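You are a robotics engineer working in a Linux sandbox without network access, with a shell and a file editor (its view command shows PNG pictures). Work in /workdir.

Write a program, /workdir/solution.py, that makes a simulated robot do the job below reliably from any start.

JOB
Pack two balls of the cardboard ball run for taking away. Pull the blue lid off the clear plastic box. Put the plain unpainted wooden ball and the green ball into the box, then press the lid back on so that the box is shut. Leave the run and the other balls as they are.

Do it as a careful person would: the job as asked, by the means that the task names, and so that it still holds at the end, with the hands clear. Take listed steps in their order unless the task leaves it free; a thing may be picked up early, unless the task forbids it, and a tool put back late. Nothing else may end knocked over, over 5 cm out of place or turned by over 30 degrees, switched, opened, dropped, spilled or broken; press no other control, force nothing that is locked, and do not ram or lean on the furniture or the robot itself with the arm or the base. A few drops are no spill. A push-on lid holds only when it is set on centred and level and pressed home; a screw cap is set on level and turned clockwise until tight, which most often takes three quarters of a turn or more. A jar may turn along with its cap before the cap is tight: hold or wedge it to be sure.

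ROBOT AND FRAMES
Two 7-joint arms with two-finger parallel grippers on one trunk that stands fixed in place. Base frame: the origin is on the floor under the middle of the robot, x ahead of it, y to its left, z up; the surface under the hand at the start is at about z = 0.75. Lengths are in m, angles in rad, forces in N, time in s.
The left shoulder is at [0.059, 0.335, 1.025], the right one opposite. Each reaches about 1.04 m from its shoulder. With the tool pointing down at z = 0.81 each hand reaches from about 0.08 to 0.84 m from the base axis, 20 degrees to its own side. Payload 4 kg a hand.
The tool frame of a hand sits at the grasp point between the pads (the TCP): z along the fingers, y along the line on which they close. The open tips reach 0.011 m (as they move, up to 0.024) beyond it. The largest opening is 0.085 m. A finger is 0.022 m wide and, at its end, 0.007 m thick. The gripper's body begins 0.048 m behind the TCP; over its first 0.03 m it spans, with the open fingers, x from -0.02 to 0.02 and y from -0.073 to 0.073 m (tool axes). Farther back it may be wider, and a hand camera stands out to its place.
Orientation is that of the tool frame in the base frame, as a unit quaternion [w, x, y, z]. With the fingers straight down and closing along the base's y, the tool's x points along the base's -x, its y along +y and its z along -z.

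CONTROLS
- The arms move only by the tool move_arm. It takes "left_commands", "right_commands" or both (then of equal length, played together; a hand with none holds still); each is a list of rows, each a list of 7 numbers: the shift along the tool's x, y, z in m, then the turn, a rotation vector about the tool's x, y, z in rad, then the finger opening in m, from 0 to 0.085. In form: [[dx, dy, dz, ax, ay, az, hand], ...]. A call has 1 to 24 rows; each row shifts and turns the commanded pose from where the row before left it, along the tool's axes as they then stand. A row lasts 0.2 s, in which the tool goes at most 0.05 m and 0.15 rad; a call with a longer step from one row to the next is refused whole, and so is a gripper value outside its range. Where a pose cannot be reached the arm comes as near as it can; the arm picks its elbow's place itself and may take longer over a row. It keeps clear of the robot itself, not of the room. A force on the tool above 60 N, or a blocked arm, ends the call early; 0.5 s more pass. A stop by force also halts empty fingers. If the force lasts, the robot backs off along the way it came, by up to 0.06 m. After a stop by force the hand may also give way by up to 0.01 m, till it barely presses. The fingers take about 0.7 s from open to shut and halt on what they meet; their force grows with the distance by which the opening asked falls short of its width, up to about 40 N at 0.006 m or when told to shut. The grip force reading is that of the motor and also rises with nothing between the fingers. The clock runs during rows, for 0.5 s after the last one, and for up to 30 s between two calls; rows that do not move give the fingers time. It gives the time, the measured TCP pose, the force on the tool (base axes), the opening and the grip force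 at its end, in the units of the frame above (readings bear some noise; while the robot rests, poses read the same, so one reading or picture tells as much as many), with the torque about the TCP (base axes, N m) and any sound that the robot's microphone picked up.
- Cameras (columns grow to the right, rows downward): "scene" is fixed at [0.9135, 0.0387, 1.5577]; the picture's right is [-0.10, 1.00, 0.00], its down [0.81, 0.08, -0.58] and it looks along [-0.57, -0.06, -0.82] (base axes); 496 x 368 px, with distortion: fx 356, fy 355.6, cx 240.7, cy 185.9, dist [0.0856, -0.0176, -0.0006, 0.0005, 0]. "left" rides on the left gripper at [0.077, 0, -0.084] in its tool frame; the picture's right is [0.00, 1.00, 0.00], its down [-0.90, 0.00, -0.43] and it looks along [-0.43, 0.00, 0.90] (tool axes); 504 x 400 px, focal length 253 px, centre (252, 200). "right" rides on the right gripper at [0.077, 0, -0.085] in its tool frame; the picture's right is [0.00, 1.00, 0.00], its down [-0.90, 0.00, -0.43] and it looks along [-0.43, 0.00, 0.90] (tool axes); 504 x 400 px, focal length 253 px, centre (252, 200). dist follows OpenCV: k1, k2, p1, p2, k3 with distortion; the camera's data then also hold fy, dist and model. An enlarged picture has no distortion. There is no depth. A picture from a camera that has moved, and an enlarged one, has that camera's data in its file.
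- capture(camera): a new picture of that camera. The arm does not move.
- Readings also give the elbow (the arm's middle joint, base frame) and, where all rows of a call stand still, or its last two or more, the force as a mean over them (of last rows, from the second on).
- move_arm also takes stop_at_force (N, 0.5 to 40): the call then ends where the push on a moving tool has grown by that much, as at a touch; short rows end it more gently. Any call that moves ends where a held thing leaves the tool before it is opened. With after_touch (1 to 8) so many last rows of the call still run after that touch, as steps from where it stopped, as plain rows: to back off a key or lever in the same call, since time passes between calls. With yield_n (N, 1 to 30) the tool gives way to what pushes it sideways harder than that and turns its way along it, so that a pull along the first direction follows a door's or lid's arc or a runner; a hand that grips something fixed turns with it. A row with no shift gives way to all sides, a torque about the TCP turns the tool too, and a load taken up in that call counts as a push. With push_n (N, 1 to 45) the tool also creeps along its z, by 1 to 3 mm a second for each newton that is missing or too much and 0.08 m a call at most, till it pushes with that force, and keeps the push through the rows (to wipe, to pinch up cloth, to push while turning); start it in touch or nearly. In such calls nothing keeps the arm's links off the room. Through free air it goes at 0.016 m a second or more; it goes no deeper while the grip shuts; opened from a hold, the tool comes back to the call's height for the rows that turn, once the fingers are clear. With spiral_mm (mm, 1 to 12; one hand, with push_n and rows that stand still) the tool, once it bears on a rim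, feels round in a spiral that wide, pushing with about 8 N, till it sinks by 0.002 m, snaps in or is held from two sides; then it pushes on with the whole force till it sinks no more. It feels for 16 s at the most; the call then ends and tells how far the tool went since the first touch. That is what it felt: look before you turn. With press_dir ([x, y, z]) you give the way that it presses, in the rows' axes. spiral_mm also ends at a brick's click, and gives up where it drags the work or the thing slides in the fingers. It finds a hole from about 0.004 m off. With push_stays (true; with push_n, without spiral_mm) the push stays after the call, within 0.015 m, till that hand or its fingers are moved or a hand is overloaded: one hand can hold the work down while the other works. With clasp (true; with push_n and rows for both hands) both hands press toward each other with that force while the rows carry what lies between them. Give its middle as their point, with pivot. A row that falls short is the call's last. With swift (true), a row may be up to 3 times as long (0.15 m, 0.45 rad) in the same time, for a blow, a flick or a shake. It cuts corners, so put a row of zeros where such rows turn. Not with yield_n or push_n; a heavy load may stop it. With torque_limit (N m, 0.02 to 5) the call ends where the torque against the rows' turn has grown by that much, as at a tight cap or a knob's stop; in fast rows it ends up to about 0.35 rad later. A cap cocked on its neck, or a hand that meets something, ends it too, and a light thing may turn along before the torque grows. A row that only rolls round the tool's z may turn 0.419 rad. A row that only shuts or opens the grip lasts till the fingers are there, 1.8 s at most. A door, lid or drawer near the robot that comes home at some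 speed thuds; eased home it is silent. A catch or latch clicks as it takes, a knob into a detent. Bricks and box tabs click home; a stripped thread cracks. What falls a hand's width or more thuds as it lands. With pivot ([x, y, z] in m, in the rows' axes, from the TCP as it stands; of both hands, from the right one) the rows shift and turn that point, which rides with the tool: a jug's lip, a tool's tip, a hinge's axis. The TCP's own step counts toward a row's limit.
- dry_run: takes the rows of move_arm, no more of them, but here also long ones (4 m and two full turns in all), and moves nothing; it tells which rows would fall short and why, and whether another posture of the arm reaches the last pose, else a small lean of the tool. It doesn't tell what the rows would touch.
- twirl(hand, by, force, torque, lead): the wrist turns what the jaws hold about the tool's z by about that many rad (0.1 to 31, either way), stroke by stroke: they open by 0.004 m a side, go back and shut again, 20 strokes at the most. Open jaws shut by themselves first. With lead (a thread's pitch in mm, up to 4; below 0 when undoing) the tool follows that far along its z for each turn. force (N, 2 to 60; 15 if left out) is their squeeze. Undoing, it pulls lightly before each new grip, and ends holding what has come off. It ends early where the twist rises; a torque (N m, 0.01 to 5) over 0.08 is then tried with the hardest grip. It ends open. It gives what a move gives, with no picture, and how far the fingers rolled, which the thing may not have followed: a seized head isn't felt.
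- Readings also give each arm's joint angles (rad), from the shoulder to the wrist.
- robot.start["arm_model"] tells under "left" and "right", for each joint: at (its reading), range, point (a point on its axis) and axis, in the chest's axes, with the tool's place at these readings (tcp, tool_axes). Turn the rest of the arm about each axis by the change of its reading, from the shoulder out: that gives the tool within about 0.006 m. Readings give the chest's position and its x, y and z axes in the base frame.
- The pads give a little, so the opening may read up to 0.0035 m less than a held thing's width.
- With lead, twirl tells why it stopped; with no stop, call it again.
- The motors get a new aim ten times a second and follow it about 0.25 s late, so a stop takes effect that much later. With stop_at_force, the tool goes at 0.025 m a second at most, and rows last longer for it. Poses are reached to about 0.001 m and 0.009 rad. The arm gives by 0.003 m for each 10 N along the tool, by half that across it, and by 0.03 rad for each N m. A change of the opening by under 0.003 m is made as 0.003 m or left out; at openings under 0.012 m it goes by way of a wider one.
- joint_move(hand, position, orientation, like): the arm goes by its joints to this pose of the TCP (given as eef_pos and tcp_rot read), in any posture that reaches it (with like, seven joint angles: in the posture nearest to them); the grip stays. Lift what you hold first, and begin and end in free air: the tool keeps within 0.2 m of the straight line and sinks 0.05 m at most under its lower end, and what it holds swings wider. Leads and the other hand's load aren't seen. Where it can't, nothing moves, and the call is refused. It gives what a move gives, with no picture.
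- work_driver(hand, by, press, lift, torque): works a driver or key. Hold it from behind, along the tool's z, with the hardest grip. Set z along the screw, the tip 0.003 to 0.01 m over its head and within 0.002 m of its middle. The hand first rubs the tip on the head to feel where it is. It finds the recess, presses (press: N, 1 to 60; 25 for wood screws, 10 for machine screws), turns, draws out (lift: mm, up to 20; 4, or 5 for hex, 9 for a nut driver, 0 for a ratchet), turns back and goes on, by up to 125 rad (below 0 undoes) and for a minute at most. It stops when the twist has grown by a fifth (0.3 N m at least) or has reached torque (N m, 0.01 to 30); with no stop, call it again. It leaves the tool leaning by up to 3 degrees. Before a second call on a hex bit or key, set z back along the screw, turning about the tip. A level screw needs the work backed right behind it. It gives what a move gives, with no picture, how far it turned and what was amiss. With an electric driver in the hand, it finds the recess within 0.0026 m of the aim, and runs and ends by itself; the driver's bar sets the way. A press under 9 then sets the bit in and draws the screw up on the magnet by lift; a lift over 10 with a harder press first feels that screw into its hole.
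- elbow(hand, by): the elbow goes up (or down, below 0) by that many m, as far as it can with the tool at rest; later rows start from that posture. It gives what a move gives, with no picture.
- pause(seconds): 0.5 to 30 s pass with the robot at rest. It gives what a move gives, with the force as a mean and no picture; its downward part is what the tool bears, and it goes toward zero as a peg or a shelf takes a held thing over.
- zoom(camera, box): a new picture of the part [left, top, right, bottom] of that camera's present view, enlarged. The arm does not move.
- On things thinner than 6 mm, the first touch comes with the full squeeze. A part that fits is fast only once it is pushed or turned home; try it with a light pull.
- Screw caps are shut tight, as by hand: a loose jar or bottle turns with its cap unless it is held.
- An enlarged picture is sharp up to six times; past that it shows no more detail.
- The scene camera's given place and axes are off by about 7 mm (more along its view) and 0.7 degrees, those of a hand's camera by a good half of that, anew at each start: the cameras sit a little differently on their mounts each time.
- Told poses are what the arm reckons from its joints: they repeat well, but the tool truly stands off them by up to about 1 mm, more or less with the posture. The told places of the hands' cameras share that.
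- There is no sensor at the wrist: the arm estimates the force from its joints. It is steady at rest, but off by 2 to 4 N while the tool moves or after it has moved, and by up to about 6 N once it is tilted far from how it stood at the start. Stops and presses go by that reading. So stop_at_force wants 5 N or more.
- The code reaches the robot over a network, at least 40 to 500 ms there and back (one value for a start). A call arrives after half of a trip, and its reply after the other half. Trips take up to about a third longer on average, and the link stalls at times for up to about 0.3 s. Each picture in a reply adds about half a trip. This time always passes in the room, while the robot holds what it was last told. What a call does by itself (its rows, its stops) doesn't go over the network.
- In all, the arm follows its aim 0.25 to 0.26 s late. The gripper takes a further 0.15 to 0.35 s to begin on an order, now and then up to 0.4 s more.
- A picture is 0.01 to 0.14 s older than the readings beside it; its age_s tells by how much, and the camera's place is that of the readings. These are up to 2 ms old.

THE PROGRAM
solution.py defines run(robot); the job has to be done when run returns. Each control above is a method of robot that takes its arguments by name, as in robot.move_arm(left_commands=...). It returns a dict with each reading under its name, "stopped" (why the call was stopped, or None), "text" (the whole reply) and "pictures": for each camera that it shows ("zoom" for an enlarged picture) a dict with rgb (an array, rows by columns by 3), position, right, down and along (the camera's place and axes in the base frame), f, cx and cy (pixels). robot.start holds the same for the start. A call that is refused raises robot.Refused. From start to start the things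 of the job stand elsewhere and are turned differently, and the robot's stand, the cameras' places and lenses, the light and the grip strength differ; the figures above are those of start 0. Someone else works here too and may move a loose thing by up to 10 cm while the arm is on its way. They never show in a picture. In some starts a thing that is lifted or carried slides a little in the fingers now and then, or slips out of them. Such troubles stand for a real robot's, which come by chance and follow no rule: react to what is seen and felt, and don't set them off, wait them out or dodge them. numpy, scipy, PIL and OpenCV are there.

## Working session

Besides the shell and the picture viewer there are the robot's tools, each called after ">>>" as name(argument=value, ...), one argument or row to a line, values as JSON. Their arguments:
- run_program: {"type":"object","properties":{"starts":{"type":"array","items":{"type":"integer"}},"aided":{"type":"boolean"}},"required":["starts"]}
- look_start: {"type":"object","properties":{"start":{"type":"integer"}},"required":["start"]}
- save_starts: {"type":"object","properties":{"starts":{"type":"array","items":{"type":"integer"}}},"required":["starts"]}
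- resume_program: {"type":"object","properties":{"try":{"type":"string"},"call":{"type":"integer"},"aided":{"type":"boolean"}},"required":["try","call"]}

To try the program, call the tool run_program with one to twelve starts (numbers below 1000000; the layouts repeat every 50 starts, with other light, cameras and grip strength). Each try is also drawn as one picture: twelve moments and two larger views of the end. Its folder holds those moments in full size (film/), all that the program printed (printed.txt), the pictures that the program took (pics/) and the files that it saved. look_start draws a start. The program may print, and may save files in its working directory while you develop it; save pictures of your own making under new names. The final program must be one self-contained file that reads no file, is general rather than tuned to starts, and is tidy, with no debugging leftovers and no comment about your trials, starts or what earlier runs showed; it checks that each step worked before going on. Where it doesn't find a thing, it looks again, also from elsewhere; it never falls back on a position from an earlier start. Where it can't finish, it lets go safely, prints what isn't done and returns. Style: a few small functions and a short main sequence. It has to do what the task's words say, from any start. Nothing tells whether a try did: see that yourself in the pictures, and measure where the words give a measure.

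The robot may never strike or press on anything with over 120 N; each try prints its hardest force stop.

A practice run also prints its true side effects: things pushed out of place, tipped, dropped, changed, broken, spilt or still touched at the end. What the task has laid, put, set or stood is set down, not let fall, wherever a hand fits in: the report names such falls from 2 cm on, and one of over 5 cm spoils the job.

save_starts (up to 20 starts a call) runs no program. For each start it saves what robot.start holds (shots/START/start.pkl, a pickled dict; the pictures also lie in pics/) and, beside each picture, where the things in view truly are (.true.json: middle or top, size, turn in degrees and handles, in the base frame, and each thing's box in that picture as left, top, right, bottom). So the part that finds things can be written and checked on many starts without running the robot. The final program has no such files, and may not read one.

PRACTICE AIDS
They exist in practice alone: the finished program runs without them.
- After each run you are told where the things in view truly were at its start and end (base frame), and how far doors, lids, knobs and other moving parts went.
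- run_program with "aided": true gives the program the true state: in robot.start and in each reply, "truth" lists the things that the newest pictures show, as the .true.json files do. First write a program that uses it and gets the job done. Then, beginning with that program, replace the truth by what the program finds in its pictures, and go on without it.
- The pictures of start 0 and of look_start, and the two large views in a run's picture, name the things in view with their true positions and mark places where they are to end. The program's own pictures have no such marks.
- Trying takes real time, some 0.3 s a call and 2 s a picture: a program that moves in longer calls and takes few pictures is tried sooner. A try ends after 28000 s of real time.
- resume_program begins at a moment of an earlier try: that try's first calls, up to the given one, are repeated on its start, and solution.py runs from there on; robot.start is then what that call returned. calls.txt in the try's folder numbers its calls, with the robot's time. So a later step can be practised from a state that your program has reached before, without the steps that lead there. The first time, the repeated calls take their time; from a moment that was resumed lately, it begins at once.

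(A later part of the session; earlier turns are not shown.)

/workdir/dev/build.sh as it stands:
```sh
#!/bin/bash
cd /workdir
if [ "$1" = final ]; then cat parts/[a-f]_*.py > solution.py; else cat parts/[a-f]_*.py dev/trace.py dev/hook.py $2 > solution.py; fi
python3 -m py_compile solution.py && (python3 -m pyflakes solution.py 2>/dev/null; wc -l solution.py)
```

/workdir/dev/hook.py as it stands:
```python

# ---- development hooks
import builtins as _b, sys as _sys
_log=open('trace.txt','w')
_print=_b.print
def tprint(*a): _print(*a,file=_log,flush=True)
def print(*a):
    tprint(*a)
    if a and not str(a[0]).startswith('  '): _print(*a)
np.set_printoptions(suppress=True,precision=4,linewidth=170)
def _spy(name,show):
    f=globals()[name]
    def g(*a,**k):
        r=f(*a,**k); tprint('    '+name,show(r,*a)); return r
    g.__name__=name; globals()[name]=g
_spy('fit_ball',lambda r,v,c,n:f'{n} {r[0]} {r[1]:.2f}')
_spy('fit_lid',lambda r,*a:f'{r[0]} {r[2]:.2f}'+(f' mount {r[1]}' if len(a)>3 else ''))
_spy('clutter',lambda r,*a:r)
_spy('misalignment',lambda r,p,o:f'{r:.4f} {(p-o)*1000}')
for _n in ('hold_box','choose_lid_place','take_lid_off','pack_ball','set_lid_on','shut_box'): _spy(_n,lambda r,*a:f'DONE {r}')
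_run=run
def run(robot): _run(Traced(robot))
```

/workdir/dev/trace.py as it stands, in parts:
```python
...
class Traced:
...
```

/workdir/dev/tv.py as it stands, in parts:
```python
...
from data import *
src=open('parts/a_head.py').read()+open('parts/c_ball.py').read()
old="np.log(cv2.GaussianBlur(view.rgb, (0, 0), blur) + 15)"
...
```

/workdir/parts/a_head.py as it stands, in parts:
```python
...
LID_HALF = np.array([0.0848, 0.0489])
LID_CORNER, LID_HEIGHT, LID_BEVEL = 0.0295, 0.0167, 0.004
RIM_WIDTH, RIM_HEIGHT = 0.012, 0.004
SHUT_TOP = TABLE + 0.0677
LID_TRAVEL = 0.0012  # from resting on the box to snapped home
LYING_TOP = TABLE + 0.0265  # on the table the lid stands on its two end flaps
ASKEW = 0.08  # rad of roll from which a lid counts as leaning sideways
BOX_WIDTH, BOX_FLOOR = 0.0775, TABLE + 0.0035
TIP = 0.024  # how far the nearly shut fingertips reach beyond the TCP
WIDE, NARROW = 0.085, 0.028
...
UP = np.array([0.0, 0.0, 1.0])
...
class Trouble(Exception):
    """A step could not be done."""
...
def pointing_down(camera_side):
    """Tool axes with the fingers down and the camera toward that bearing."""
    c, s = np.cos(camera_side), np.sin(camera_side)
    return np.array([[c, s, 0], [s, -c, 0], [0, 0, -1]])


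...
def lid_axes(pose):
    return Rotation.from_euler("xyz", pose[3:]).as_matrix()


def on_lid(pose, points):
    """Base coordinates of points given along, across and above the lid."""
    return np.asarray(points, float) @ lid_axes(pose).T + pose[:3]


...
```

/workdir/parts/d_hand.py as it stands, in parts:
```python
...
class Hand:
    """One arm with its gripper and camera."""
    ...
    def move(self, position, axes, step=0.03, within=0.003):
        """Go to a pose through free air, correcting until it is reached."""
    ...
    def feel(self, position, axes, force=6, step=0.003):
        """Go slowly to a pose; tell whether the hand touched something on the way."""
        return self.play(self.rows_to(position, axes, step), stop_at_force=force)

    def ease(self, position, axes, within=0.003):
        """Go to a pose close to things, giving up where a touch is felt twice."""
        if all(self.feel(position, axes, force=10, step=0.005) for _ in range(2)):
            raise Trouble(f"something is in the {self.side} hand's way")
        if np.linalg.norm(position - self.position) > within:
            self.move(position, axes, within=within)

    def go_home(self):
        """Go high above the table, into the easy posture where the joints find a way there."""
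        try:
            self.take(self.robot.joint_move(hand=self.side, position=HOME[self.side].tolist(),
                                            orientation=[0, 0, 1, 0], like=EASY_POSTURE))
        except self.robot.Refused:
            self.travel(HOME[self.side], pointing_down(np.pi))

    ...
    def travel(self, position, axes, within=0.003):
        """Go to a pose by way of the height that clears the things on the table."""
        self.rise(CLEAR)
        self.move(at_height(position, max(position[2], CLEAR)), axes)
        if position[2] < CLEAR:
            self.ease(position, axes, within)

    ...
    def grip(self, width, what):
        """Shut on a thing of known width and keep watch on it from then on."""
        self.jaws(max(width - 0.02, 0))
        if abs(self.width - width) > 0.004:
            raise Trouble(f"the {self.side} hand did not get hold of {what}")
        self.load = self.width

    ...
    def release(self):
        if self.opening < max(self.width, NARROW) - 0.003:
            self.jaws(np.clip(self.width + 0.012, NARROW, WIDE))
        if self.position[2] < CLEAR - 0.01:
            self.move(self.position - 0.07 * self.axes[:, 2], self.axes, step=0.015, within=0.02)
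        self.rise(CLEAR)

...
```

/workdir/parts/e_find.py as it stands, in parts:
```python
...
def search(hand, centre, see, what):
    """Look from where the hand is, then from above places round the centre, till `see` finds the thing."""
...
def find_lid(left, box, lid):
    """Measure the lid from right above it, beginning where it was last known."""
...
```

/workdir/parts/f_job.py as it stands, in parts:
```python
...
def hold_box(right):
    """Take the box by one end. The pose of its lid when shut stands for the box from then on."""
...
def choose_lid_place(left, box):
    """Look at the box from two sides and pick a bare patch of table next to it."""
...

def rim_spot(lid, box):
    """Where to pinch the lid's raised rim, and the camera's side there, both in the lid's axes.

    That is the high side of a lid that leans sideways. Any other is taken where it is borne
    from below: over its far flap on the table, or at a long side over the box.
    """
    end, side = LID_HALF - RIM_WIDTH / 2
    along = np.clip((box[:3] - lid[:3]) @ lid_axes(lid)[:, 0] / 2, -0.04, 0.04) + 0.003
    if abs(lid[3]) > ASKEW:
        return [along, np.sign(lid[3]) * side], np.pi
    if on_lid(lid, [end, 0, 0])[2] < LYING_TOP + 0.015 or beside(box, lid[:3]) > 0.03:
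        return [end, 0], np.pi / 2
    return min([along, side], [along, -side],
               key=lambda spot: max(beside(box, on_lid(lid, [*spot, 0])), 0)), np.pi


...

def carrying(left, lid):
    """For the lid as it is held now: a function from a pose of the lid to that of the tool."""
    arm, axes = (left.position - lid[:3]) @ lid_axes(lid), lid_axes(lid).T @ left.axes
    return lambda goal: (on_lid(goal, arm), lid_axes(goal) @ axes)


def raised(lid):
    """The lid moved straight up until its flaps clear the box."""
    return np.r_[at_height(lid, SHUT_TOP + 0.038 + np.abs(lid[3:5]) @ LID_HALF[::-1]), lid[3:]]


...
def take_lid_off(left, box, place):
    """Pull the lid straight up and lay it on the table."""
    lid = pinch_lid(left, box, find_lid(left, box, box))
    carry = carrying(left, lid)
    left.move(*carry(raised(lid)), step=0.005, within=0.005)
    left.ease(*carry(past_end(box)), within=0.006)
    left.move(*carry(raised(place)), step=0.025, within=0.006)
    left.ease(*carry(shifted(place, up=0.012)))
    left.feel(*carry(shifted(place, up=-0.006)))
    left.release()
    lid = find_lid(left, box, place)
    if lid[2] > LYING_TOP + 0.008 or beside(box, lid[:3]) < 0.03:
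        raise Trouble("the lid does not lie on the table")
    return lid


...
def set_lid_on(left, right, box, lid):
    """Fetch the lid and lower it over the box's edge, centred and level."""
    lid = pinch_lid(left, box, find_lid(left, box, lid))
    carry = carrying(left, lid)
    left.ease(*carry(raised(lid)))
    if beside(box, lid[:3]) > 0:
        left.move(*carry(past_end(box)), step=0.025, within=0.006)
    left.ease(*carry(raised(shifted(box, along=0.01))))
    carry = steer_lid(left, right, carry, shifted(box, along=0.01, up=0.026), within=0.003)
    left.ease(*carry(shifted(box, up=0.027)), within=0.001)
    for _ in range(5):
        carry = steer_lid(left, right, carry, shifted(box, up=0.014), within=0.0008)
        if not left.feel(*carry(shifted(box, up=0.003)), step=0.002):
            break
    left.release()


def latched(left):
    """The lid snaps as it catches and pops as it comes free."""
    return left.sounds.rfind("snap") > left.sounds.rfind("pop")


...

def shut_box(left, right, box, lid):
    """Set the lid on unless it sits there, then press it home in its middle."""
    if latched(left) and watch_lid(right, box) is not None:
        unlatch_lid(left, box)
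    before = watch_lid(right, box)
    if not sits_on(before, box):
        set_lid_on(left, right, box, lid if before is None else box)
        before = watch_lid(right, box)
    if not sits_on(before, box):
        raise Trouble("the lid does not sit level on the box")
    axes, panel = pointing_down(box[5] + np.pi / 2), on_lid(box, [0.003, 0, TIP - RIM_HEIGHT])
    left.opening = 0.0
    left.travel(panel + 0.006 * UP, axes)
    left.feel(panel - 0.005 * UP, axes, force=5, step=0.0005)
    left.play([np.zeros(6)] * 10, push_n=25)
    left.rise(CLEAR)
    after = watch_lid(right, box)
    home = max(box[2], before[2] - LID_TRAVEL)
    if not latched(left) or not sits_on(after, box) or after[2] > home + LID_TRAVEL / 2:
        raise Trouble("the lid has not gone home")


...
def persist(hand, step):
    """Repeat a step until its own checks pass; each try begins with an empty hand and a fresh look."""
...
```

```bash
cd /workdir; awk '/#152 PIC/{f=1} f' runs/042_start73/trace.txt | cut -c1-130 | awk '!/fit_lid/ || !seen[substr($0,1,30)]++' | grep -v -e misalign -e PIC | head -60; ls runs/042_start73/pics | tr '\n' ' ' | tail -c 600
```

```text
    fit_lid [ 0.4442 -0.0597  0.8336 -0.2436 -0.1078  1.5822] 0.90
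    fit_lid [ 0.4443 -0.0597  0.8337 -0.2387 -0.1071  1.5821] 0.91
  #153 t=290.2 l [0.4867, -0.0567, 0.9001] F=[0, 1, 1] w=0.0280   
  #154 t=292.4 l [0.4871, -0.0565, 0.875] F=[-1, 0, -1] w=0.0280 {'stop_at_force': 10}  
  #155 t=294.2 l [0.4872, -0.0557, 0.8616] F=[-1, 0, 2] w=0.0280 {'stop_at_force': 6}  
  #156 t=295.9 l [0.4872, -0.0557, 0.8617] F=[-1, 0, 2] w=0.0000   
Try 4: the left hand did not get hold of the lid's rim.
  #157 t=297.5 l [0.4872, -0.0557, 0.8617] F=[-1, 0, 2] w=0.0280   
  #158 t=299.5 l [0.4868, -0.0628, 0.9318] F=[0, 1, -1] w=0.0280   
    fit_lid [ 0.4483 -0.0587  0.8283 -0.1045 -0.1325  1.5773] 0.70
  #162 t=306.5 l [0.4753, -0.0289, 0.9473] F=[0, -1, 0] w=0.0280   
    fit_lid [ 0.447  -0.0588  0.829  -0.0932 -0.1275  1.5746] 0.94
  #165 t=312.2 l [0.4899, -0.0563, 0.8996] F=[0, 1, 1] w=0.0280   
  #166 t=314.5 l [0.4899, -0.0563, 0.8654] F=[0, 0, 1] w=0.0280 {'stop_at_force': 10}  
  #167 t=316.4 l [0.4899, -0.0543, 0.8523] F=[0, 0, 1] w=0.0280 {'stop_at_force': 6}  
  #168 t=318.0 l [0.4898, -0.0544, 0.8522] F=[0, 0, 1] w=0.0000   
Try 5: the left hand did not get hold of the lid's rim.
  #169 t=319.7 l [0.4898, -0.0544, 0.8522] F=[0, 0, 2] w=0.0280   
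  #170 t=321.7 l [0.49, -0.0637, 0.9216] F=[-1, 1, -1] w=0.0280   
    fit_lid [ 0.4506 -0.0588  0.8262  0.0036 -0.129   1.5663] 0.71
  #174 t=328.6 l [0.476, -0.0288, 0.9473] F=[0, -1, 0] w=0.0280   
    fit_lid [ 0.4495 -0.0586  0.8265  0.0032 -0.1186  1.5602] 0.95
  #177 t=334.1 l [0.4062, -0.0547, 0.8998] F=[0, 1, 1] w=0.0280   
  #178 t=336.8 l [0.4067, -0.055, 0.8587] F=[0, 0, 1] w=0.0280 {'stop_at_force': 10}  
  #179 t=338.6 l [0.407, -0.0543, 0.8471] F=[-1, 1, 5] w=0.0280 {'stop_at_force': 6}  
  #180 t=340.3 l [0.4062, -0.0547, 0.8476] F=[-2, -1, 5] w=0.0000   
Try 6: the left hand did not get hold of the lid's rim.
  #181 t=342.3 l [0.4062, -0.0547, 0.8477] F=[-1, 0, 0] w=0.0280   
  #182 t=344.1 l [0.4066, -0.0621, 0.9146] F=[-1, 0, -1] w=0.0280   
    fit_lid [ 0.4481 -0.0589  0.8283 -0.1039 -0.1325  1.5798] 0.70
  #186 t=350.9 l [0.476, -0.0291, 0.9475] F=[0, -1, 0] w=0.0280   
    fit_lid [ 0.4468 -0.0589  0.8287 -0.0926 -0.1268  1.5773] 0.96
  #189 t=356.7 l [0.4893, -0.0561, 0.8993] F=[-1, 1, 1] w=0.0280   
  #190 t=359.0 l [0.4902, -0.0559, 0.865] F=[1, 0, 2] w=0.0280 {'stop_at_force': 10}  
  #191 t=360.9 l [0.4894, -0.054, 0.8521] F=[0, -1, 2] w=0.0280 {'stop_at_force': 6}  
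  #192 t=362.5 l [0.4896, -0.054, 0.8523] F=[0, -1, 1] w=0.0000   
Try 7: the left hand did not get hold of the lid's rim.
  #193 t=364.2 l [0.4896, -0.054, 0.8523] F=[0, -1, 1] w=0.0280   
  #194 t=366.2 l [0.4902, -0.063, 0.9214] F=[-1, 0, 0] w=0.0280   
    fit_lid [ 0.4503 -0.059   0.8262  0.0039 -0.1293  1.5746] 0.72
  #198 t=373.1 l [0.4757, -0.0292, 0.9478] F=[0, 0, 0] w=0.0280   
    fit_lid [ 0.4488 -0.0587  0.8263  0.002  -0.1162  1.5674] 0.96
    fit_lid [ 0.4489 -0.0587  0.8263  0.0037 -0.1165  1.5676] 0.97
  #201 t=378.8 l [0.4049, -0.0548, 0.9004] F=[0, 1, 0] w=0.0280   
  #202 t=381.5 l [0.4069, -0.0552, 0.8582] F=[-1, 1, 2] w=0.0280 {'stop_at_force': 10}  
  #203 t=382.5 l [0.407, -0.0556, 0.8601] F=[0, 0, 2] w=0.0280   
  #204 t=383.6 l [0.4054, -0.0553, 0.8586] F=[0, 0, 1] w=0.0280   
  #205 t=385.4 l [0.406, -0.0539, 0.8467] F=[-2, 1, 5] w=0.0280 {'stop_at_force': 6}  
  #206 t=387.1 l [0.4048, -0.054, 0.8474] F=[-3, 0, 6] w=0.0000   
Try 8: the left hand did not get hold of the lid's rim.
Stopped: a step failed 8 times. Not done: press the lid on.
  #207 t=389.6 l [0.4049, -0.0538, 0.8479] F=[0, -1, 1] w=0.0280   
  #208 t=391.4 l [0.4062, -0.061, 0.9139] F=[0, 0, -1] w=0.0280   
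  #209 t=392.9 r [0.4506, -0.1024, 0.7716] F=[-1, -1, 0] w=0.0852   
  #210 t=394.7 r [0.4511, -0.1685, 0.7957] F=[0, 2, 0] w=0.0852   
  #211 t=396.8 r [0.4501, -0.1677, 0.9002] F=[0, 0, -2] w=0.0852   
  #212 t=398.6 l [0.4066, -0.061, 1.0107] F=[-1, 0, -2] w=0.0280   
n 104_zoom.png 109_left.json 109_left.png 110_zoom.json 110_zoom.png 126_left.json 126_left.png 127_zoom.json 127_zoom.png 130_right.json 130_right.png 134_left.json 134_left.png 147_right.json 147_right.png 155_right.json 155_right.png 158_left.json 158_left.png 169_right.json 169_right.png 172_left.json 172_left.png 182_right.json 182_right.png 186_left.json 186_left.png 196_right.json 196_right.png 199_left.json 199_left.png 209_right.json 209_right.png 212_left.json 212_left.png 222_right.json 222_right.png 225_left.json 225_left.png 235_right.json 235_right.png 238_left.json 238_left.png 
```

```bash
cd /workdir; python3 - <<'EOF'
from PIL import Image
d='runs/042_start73/pics/'
ims=[Image.open(d+n) for n in ('155_right.png','158_left.png')]
import glob
l=sorted(glob.glob('runs/042_start69/pics/*_left.png'))
print([x[-12:] for x in l])
ims+=[Image.open(l[4]),Image.open(l[8])]
W=Image.new('RGB',(1008,800))
for i,im in enumerate(ims): W.paste(im,((i%2)*504,(i//2)*400))
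W.save('view/f73.png')
EOF
```

```text
['000_left.png', '028_left.png', '032_left.png', '037_left.png', '058_left.png', '061_left.png', '065_left.png', '068_left.png', '072_left.png', '087_left.png', '091_left.png', '094_left.png', '098_left.png', '101_left.png', '115_left.png', '118_left.png', '121_left.png', '125_left.png', '128_left.png', '141_left.png', '145_left.png', '148_left.png', '159_left.png', '163_left.png', '175_left.png', '178_left.png', '191_left.png', '194_left.png']
```

View /workdir/view/f73.png

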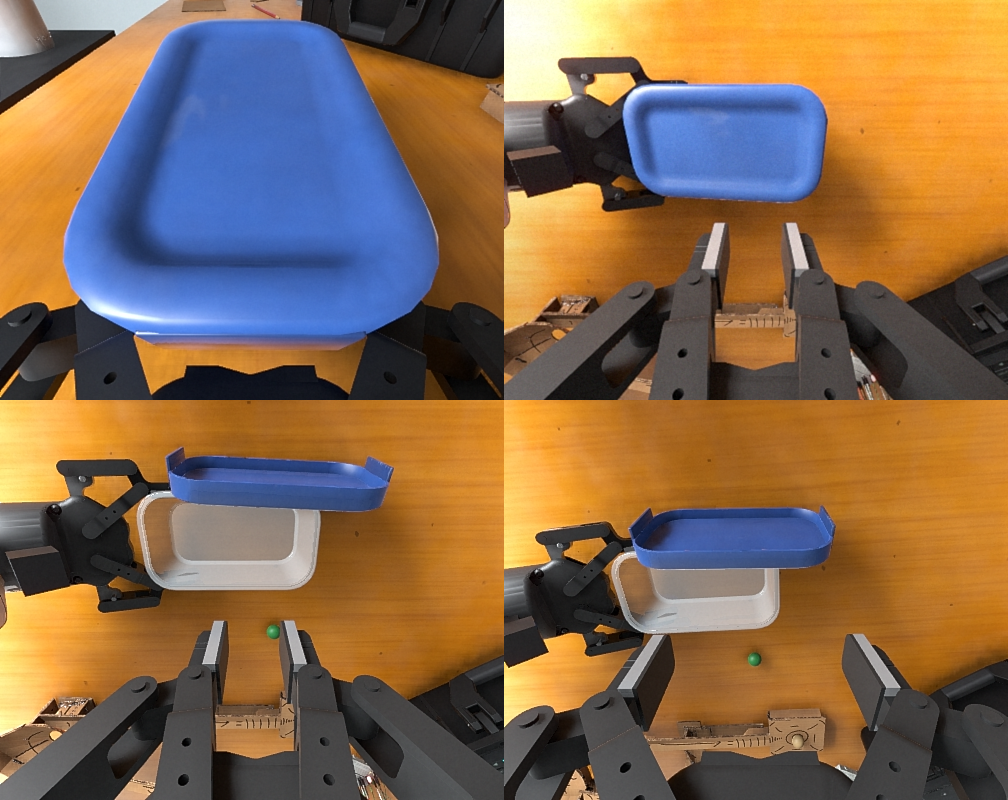

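```bash
cd /workdir; cp -r parts dev/parts_v042; python3 - <<'EOF'
p='parts/f_job.py'
s=open(p).read()
old=s[s.index("def rim_spot"):s.index("def carrying")]
new='''def rim_spots(lid):
    """Places along and across the lid at which its raised rim can be pinched, best first.

    Slipping from a pinch at its end the lid falls flat, while from a long side it may turn
    over. So the far end comes first, unless the lid leans steeply and offers its high side.
    """
    end, high_side = [RIM[0], 0], [0, np.copysign(RIM[1], lid[3])]
    return [high_side, end] if abs(lid[3]) > STEEP else [end, high_side, [0, -high_side[1]]]


def pinch_lid(left, lid, spot):
    """Pinch the rim and give the lid's pose in the fingers, which right a lid taken at its high side."""
    righting = np.clip(lid[3], -0.45, 0.45) if lid[3] * np.sign(spot[1]) > ASKEW else 0
    held = lid - [0, 0, 0, righting, 0, 0]
    inner_foot = [spot[0], spot[1] - np.sign(righting) * RIM_WIDTH / 2, -RIM_HEIGHT]
    held[:3] += on_lid(lid, inner_foot) - on_lid(held, inner_foot)
    position = on_lid(held, [*spot, TIP - RIM_HEIGHT])
    axes = lid_axes(held) @ pointing_down(np.pi if spot[1] else np.pi / 2)
    left.opening = NARROW
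    left.travel(position - 0.012 * axes[:, 2], axes, within=0.001)
    left.feel(position + (0.001 if righting else 0.003) * axes[:, 2], axes)
    left.grip(RIM_WIDTH, "the lid's rim")
    return held


def take_lid(left, box, lid):
    """Find the loose lid and pinch it wherever it gives hold."""
    for choice in range(3):
        lid = find_lid(left, box, lid)
        spots = rim_spots(lid)
        with suppress(Trouble):
            return pinch_lid(left, lid, spots[choice % len(spots)])
        left.release()
    raise Trouble("the lid's rim gives no hold")


def latched(left):
    """The lid is fast at first; it pops as it comes free and snaps as it catches."""
    return left.sounds.rfind("snap") >= left.sounds.rfind("pop")


def unlatch_lid(left, box):
    """Pull the lid free at a long side, near the hand that holds the box, and leave it resting there."""
    pinch_lid(left, box, [0.003, RIM[1]])
    seat, axes = left.position, left.axes
    left.move(seat + 0.01 * UP, axes, step=0.004)
    left.feel(seat + 0.003 * UP, axes, step=0.001)
    left.release()


'''
s=s.replace(old,new)
old=s[s.rindex("def latched"):s.index("def shut_box")]
s=s.replace(old,"")
old='''    """Pull the lid straight up and lay it on the table."""
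    lid = pinch_lid(left, box, find_lid(left, box, box))
    carry = carrying(left, lid)
    left.move(*carry(raised(lid)), step=0.005, within=0.005)
'''
new='''    """Pull the lid free, lift it off and lay it on the table."""
    if latched(left):
        unlatch_lid(left, box)
    lid = take_lid(left, box, box)
    if latched(left):
        raise Trouble("the lid is still fast")
    carry = carrying(left, lid)
    left.ease(*carry(raised(lid)), within=0.005)
'''
assert old in s
s=s.replace(old,new)
old="    lid = pinch_lid(left, box, find_lid(left, box, lid))\n"
assert old in s
s=s.replace(old,"    lid = take_lid(left, box, lid)\n")
open(p,'w').write(s)
p='parts/a_head.py'
s=open(p).read()
s=s.replace("RIM_WIDTH, RIM_HEIGHT = 0.012, 0.004\n","RIM_WIDTH, RIM_HEIGHT = 0.012, 0.004\nRIM = LID_HALF - RIM_WIDTH / 2\n")
s=s.replace("ASKEW = 0.08  # rad of roll from which a lid counts as leaning sideways","ASKEW, STEEP = 0.08, 0.35  # rad of roll from which a lid counts as leaning sideways, and steeply so")
open(p,'w').write(s)
EOF
cat > dev/e21.py <<'EOF'
def run(robot):
    robot=Traced(robot)
    left, right = Hand(robot, "left"), Hand(robot, "right")
    left.go_home(); right.go_home()
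    box = persist(right, lambda: hold_box(right))
    place = persist(left, lambda: choose_lid_place(left, box()))
    globals()['print']=tprint
    try:
        for k in range(6):
            tprint('CYCLE off')
            lid = persist(left, lambda: take_lid_off(left, box(), place))
            tprint('CYCLE on')
            persist(left, lambda: shut_box(left, right, box(), lid))
        _print('ok')
    except Trouble as t:
        _print('FAILED',t)
EOF
cat > dev/psum.py <<'EOF'
import sys,re
for d in sys.argv[1:]:
    print('==',d)
    t=open(d+'/trace.txt').read().splitlines(); want=False; out=[]; last=''
    for l in t:
        if l.startswith('DROP') or 'lost' in l or 'PINCH' in l and 'miss' in l: want=True
        m=re.search(r' l (\[.*?\]) F',l)
        if m and not want: last=m[1]
        if want and 'TRUE lid' in l: out.append('  ->'+l.strip()[8:]+'\n'); want=False
        if l.startswith('CYCLE'): want=False; out.append('|'+l[6:]+' ')
        elif not l.startswith(' '): out.append('\n   '+l[:80]+(' at '+last if 'lost' in l else ''))
    print(''.join(out))
EOF
cat >> dev/hook.py <<'EOF'
_pinch=pinch_lid
def pinch_lid(left,lid,spot):
    try: return _pinch(left,lid,spot)
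    except Trouble as t:
        tprint('PINCH miss',np.round(spot,2),np.round(lid[2:5],3),str(t)[13:30]); raise
EOF
dev/build.sh dev dev/e21.py
```

```text
870 solution.py
```

>>> run_program(
  starts=[69,71,73],
  aided=true,
)

```text
start 69: the program ran to its end; ended at 779 s after 476 calls; force stops 0; side effects: stock box is still touched; picture: runs/043_start69/film.png
truly, at the start (base frame, m): stock box middle [0.5, -0.05, 0.78], turned -90.0 degrees; wooden ball middle [0.774, 0.057, 0.778], turned -90.0 degrees; green ball middle [0.625, -0.001, 0.759], turned -110.0 degrees; lid middle [0.5, -0.05, 0.809], turned -90.0 degrees; craft stick middle [0.545, -0.45, 0.751], turned -78.0 degrees; left arrow key middle [0.711, 0.303, 0.854], slid to -0.0 (shut 0.0, open 0.002); up arrow key middle [0.723, 0.286, 0.854], slid to -0.0 (shut 0.0, open 0.002); space key middle [0.675, 0.354, 0.854], slid to -0.0 (shut 0.0, open 0.002); down arrow key middle [0.735, 0.269, 0.854], slid to -0.0 (shut 0.0, open 0.002); right arrow key middle [0.746, 0.252, 0.854], slid to -0.0 (shut 0.0, open 0.002); alt key middle [0.639, 0.406, 0.854], slid to -0.0 (shut 0.0, open 0.002); carrying handle middle [0.677, 0.292, 0.793], turned to 0.0 degrees (shut 0.0, open 90.0); comma key middle [0.721, 0.328, 0.854], slid to -0.0 (shut 0.0, open 0.002); M key middle [0.711, 0.342, 0.854], slid to -0.0 (shut 0.0, open 0.002); full stop key middle [0.73, 0.315, 0.854], slid to -0.0 (shut 0.0, open 0.002); N key middle [0.702, 0.356, 0.854], slid to -0.0 (shut 0.0, open 0.002)
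truly, at the end (base frame, m): stock box middle [0.5, -0.05, 0.78], turned -90.0 degrees; wooden ball middle [0.774, 0.057, 0.778], turned -90.0 degrees; green ball middle [0.625, -0.001, 0.759], turned -110.0 degrees; lid middle [0.5, -0.05, 0.809], turned -90.0 degrees; craft stick middle [0.545, -0.45, 0.751], turned -78.0 degrees; cardboard ball run middle [0.857, -0.169, 0.855], turned -90.0 degrees; right arrow key middle [0.746, 0.252, 0.854], slid to -0.0 (shut 0.0, open 0.002); down arrow key middle [0.735, 0.269, 0.854], slid to -0.0 (shut 0.0, open 0.002); carrying handle middle [0.677, 0.292, 0.793], turned to 0.0 degrees (shut 0.0, open 90.0); up arrow key middle [0.723, 0.286, 0.854], slid to -0.0 (shut 0.0, open 0.002); left arrow key middle [0.711, 0.303, 0.854], slid to -0.0 (shut 0.0, open 0.002); right shift key middle [0.758, 0.275, 0.854], slid to -0.0 (shut 0.0, open 0.002); slash key middle [0.74, 0.301, 0.854], slid to -0.0 (shut 0.0, open 0.002); full stop key middle [0.73, 0.315, 0.854], slid to -0.0 (shut 0.0, open 0.002); enter key middle [0.779, 0.285, 0.854], slid to -0.0 (shut 0.0, open 0.002); comma key middle [0.721, 0.328, 0.854], slid to -0.0 (shut 0.0, open 0.002)
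truly, parts that move: left arrow key slides from 0 (shut) to 2 (open) mm: -0 at the start, -0 to -0 on the way, -0 at the end; up arrow key slides from 0 (shut) to 2 (open) mm: -0 at the start, -0 to -0 on the way, -0 at the end; space key slides from 0 (shut) to 2 (open) mm: -0 at the start, -0 to -0 on the way, -0 at the end; down arrow key slides from 0 (shut) to 2 (open) mm: -0 at the start, -0 to -0 on the way, -0 at the end; right arrow key slides from 0 (shut) to 2 (open) mm: -0 at the start, -0 to -0 on the way, -0 at the end; alt key slides from 0 (shut) to 2 (open) mm: -0 at the start, -0 to -0 on the way, -0 at the end; carrying handle turns from 0 (shut) to 90 (open) degrees: 0 at the start, 0 to 0 on the way, 0 at the end; comma key slides from 0 (shut) to 2 (open) mm: -0 at the start, -0 to -0 on the way, -0 at the end
ok

start 71: the program ran to its end; ended at 864 s after 546 calls; force stops 0; side effects: stock box is still touched; picture: runs/043_start71/film.png
truly, at the start (base frame, m): stock box middle [0.5, -0.1, 0.78], turned -90.0 degrees; wooden ball middle [0.774, 0.007, 0.778], turned -90.0 degrees; green ball middle [0.691, -0.043, 0.759], turned 29.0 degrees; lid middle [0.5, -0.1, 0.809], turned -90.0 degrees; space key middle [0.675, 0.304, 0.854], slid to -0.0 (shut 0.0, open 0.002); left arrow key middle [0.711, 0.253, 0.854], slid to -0.0 (shut 0.0, open 0.002); alt key middle [0.639, 0.356, 0.854], slid to -0.0 (shut 0.0, open 0.002); up arrow key middle [0.723, 0.236, 0.854], slid to -0.0 (shut 0.0, open 0.002); fn key middle [0.627, 0.373, 0.854], slid to -0.0 (shut 0.0, open 0.002); down arrow key middle [0.735, 0.219, 0.854], slid to -0.0 (shut 0.0, open 0.002); ctrl key middle [0.615, 0.39, 0.854], slid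 to -0.0 (shut 0.0, open 0.002); B key middle [0.692, 0.319, 0.854], slid to -0.0 (shut 0.0, open 0.002); N key middle [0.702, 0.306, 0.854], slid to -0.0 (shut 0.0, open 0.002); V key middle [0.683, 0.333, 0.854], slid to -0.0 (shut 0.0, open 0.002); M key middle [0.711, 0.292, 0.854], slid to -0.0 (shut 0.0, open 0.002); C key middle [0.673, 0.346, 0.854], slid to -0.0 (shut 0.0, open 0.002)
truly, at the end (base frame, m): stock box middle [0.499, -0.099, 0.78], turned -90.0 degrees; wooden ball middle [0.774, 0.007, 0.778], turned -90.0 degrees; green ball middle [0.691, -0.043, 0.759], turned 29.0 degrees; lid middle [0.499, -0.099, 0.809], turned -90.0 degrees; cardboard ball run middle [0.857, -0.219, 0.855], turned -90.0 degrees; right arrow key middle [0.746, 0.202, 0.854], slid to -0.0 (shut 0.0, open 0.002); down arrow key middle [0.735, 0.219, 0.854], slid to -0.0 (shut 0.0, open 0.002); carrying handle middle [0.677, 0.242, 0.793], turned to 0.0 degrees (shut 0.0, open 90.0); up arrow key middle [0.723, 0.236, 0.854], slid to -0.0 (shut 0.0, open 0.002); left arrow key middle [0.711, 0.253, 0.854], slid to -0.0 (shut 0.0, open 0.002); right shift key middle [0.758, 0.225, 0.854], slid to -0.0 (shut 0.0, open 0.002); slash key middle [0.74, 0.251, 0.854], slid to -0.0 (shut 0.0, open 0.002); full stop key middle [0.73, 0.265, 0.854], slid to -0.0 (shut 0.0, open 0.002); enter key middle [0.779, 0.235, 0.854], slid to -0.0 (shut 0.0, open 0.002); comma key middle [0.721, 0.278, 0.854], slid to -0.0 (shut 0.0, open 0.002); space key middle [0.675, 0.304, 0.854], slid to -0.0 (shut 0.0, open 0.002)
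truly, parts that move: space key slides from 0 (shut) to 2 (open) mm: -0 at the start, -0 to -0 on the way, -0 at the end; left arrow key slides from 0 (shut) to 2 (open) mm: -0 at the start, -0 to -0 on the way, -0 at the end; alt key slides from 0 (shut) to 2 (open) mm: -0 at the start, -0 to -0 on the way, -0 at the end; up arrow key slides from 0 (shut) to 2 (open) mm: -0 at the start, -0 to -0 on the way, -0 at the end; fn key slides from 0 (shut) to 2 (open) mm: -0 at the start, -0 to -0 on the way, -0 at the end; down arrow key slides from 0 (shut) to 2 (open) mm: -0 at the start, -0 to -0 on the way, -0 at the end; ctrl key slides from 0 (shut) to 2 (open) mm: -0 at the start, -0 to -0 on the way, -0 at the end; B key slides from 0 (shut) to 2 (open) mm: -0 at the start, -0 to -0 on the way, -0 at the end
ok

start 73: the program ran to its end; ended at 1121 s after 590 calls; force stops 0; side effects: stock box is still touched; picture: runs/043_start73/film.png
truly, at the start (base frame, m): stock box middle [0.45, -0.05, 0.78], turned -90.0 degrees; wooden ball middle [0.724, 0.057, 0.778], turned -90.0 degrees; green ball middle [0.468, 0.327, 0.759], turned 119.0 degrees; lid middle [0.45, -0.05, 0.809], turned -90.0 degrees; alt key middle [0.589, 0.406, 0.854], slid to -0.0 (shut 0.0, open 0.002); space key middle [0.625, 0.354, 0.854], slid to -0.0 (shut 0.0, open 0.002); fn key middle [0.577, 0.423, 0.854], slid to -0.0 (shut 0.0, open 0.002); ctrl key middle [0.565, 0.44, 0.854], slid to -0.0 (shut 0.0, open 0.002); left arrow key middle [0.661, 0.303, 0.854], slid to -0.0 (shut 0.0, open 0.002); C key middle [0.623, 0.396, 0.854], slid to -0.0 (shut 0.0, open 0.002); V key middle [0.633, 0.383, 0.854], slid to -0.0 (shut 0.0, open 0.002);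 X key middle [0.613, 0.41, 0.854], slid to -0.0 (shut 0.0, open 0.002); B key middle [0.642, 0.369, 0.854], slid to -0.0 (shut 0.0, open 0.002); Z key middle [0.604, 0.424, 0.854], slid to -0.0 (shut 0.0, open 0.002); up arrow key middle [0.673, 0.286, 0.854], slid to -0.0 (shut 0.0, open 0.002); N key middle [0.652, 0.356, 0.854], slid to -0.0 (shut 0.0, open 0.002)
truly, at the end (base frame, m): stock box middle [0.451, -0.05, 0.78], turned -90.0 degrees; wooden ball middle [0.724, 0.057, 0.778], turned -90.0 degrees; green ball middle [0.468, 0.327, 0.759], turned 119.0 degrees; lid middle [0.451, -0.05, 0.809], turned -90.0 degrees; craft stick middle [0.495, -0.45, 0.751], turned -78.0 degrees; cardboard ball run middle [0.807, -0.169, 0.855], turned -90.0 degrees; right arrow key middle [0.696, 0.252, 0.854], slid to -0.0 (shut 0.0, open 0.002); down arrow key middle [0.685, 0.269, 0.854], slid to -0.0 (shut 0.0, open 0.002); carrying handle middle [0.627, 0.292, 0.793], turned to 0.0 degrees (shut 0.0, open 90.0); up arrow key middle [0.673, 0.286, 0.854], slid to -0.0 (shut 0.0, open 0.002); left arrow key middle [0.661, 0.303, 0.854], slid to -0.0 (shut 0.0, open 0.002); right shift key middle [0.708, 0.275, 0.854], slid to -0.0 (shut 0.0, open 0.002); slash key middle [0.69, 0.301, 0.854], slid to -0.0 (shut 0.0, open 0.002); full stop key middle [0.68, 0.315, 0.854], slid to -0.0 (shut 0.0, open 0.002); enter key middle [0.729, 0.285, 0.854], slid to -0.0 (shut 0.0, open 0.002); comma key middle [0.671, 0.328, 0.854], slid to -0.0 (shut 0.0, open 0.002)
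truly, parts that move: alt key slides from 0 (shut) to 2 (open) mm: -0 at the start, -0 to -0 on the way, -0 at the end; space key slides from 0 (shut) to 2 (open) mm: -0 at the start, -0 to -0 on the way, -0 at the end; fn key slides from 0 (shut) to 2 (open) mm: -0 at the start, -0 to -0 on the way, -0 at the end; ctrl key slides from 0 (shut) to 2 (open) mm: -0 at the start, -0 to -0 on the way, -0 at the end; left arrow key slides from 0 (shut) to 2 (open) mm: -0 at the start, -0 to -0 on the way, -0 at the end; C key slides from 0 (shut) to 2 (open) mm: -0 at the start, -0 to -0 on the way, -0 at the end; V key slides from 0 (shut) to 2 (open) mm: -0 at the start, -0 to -0 on the way, -0 at the end; X key slides from 0 (shut) to 2 (open) mm: -0 at the start, -0 to -0 on the way, -0 at the end
ok
```

```bash
cd /workdir; python3 dev/psum.py runs/043_*
```

```text
== runs/043_start69
|off |on 
   Try 1: the left hand lost what it held. at [0.5011, 0.0299, 0.8654]  -> [0.5, -0.058, 0.818] -89.0 7
|off |on 
   Try 1: the left hand lost what it held. at [0.3748, 0.0701, 0.8191]  -> [0.5, -0.04, 0.835] -90.0 0
|off |on |off 
   Try 1: the lid is still fast.|on |off |on |off |on 
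== runs/043_start71
|off |on 
   Try 1: the left hand lost what it held. at [0.391, 0.1608, 0.8753]
   Try 2: the left hand lost what it held. at [0.391, 0.1608, 0.8753]  -> [0.461, 0.112, 0.768] -93.0 0
|off |on |off 
   Try 1: the left hand lost what it held. at [0.3961, 0.1611, 0.8744]  -> [0.432, 0.084, 0.768] -93.0 0

   Try 2: the left hand lost what it held. at [0.4367, 0.1624, 0.8564]  -> [0.43, 0.095, 0.768] -96.0 0
|on 
   Try 1: the left hand lost what it held. at [0.3901, 0.1605, 0.8668]  -> [0.497, -0.089, 0.832] -90.0 2
|off |on |off |on |off 
   Try 1: the lid is still fast.|on 
== runs/043_start73
|off 
   Try 1: the lid is still fast.
   Try 2: the lid is still fast.
   Try 3: the lid is still fast.|on |off 
   Try 1: the lid is still fast.
   Try 2: the left hand lost what it held. at [0.3717, 0.2113, 0.8759]  -> [0.4, 0.113, 0.768] -88.0 0

   Try 3: the left hand lost what it held. at [0.3966, 0.1912, 0.8424]  -> [0.342, 0.128, 0.768] -90.0 0
|on |off 
   Try 1: the lid is still fast.|on |off |on |off |on |off |on 
```

```bash
cd /workdir; ls; ls parts dev runs | head -150; wc parts/*
```

```text
__pycache__
dev
parts
pics
runs
shots
solution.py
start0
view
dev:
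build.sh
col.py
data.py
drop.py
dsum.py
e1.py
e10.py
e11.py
e12.py
e13.py
e14.py
e15.py
e16.py
e17.py
e18.py
e19.py
e2.py
e20.py
e21.py
e3.py
e4.py
e5.py
e6.py
e7.py
e8.py
e9.py
hook.py
lib.py
mont.py
npz.py
parts_v042
psum.py
shape.py
short.sh
sum.py
t20.py
t21.py
t22.py
t23.py
tb.py
tc.py
tl.py
tools_summ.py
top.py
trace.py
tt.py
tv.py
tz.py
tzz.py
vis.py

parts:
a_head.py
b_lid.py
c_ball.py
d_hand.py
e_find.py
f_job.py

runs:
003_start0
004_start0
005_start0
006_start0
007_start0
008_start0
009_start0
010_start0
011_start1
012_start21
013_start21
014_start13
014_start14
014_start2
014_start23
014_start5
014_start8
015_start8
016_start2
017_start13
017_start2
017_start8
018_start8
019_start8
020_start8
021_start11
021_start13
021_start14
021_start17
021_start2
022_start13
023_start0
023_start1
023_start3
023_start4
023_start5
023_start6
024_start1
025_start1
026_start10
026_start12
026_start15
026_start16
026_start18
026_start19
026_start7
026_start9
027_start15
027_start20
027_start21
027_start7
028_start0
028_start15
028_start18
028_start20
029_start18
030_start18
031_start18
032_start18
033_start2
033_start22
033_start23
033_start24
034_start25
034_start26
034_start27
035_start22
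035_start23
035_start24
035_start25
035_start26
035_start27
035_start28
035_start29
035_start50
035_start52
036_start26
037_start26
038_start13
038_start27
038_start5
038_start9
039_start26
039_start51
039_start53
039_start54
039_start55
039_start56
039_start57
  141   689  5388 parts/a_head.py
  105   724  5355 parts/b_lid.py
   79   536  3936 parts/c_ball.py
  121   564  5552 parts/d_hand.py
   67   339  2694 parts/e_find.py
  284  1485 12023 parts/f_job.py
  797  4337 34948 total
```

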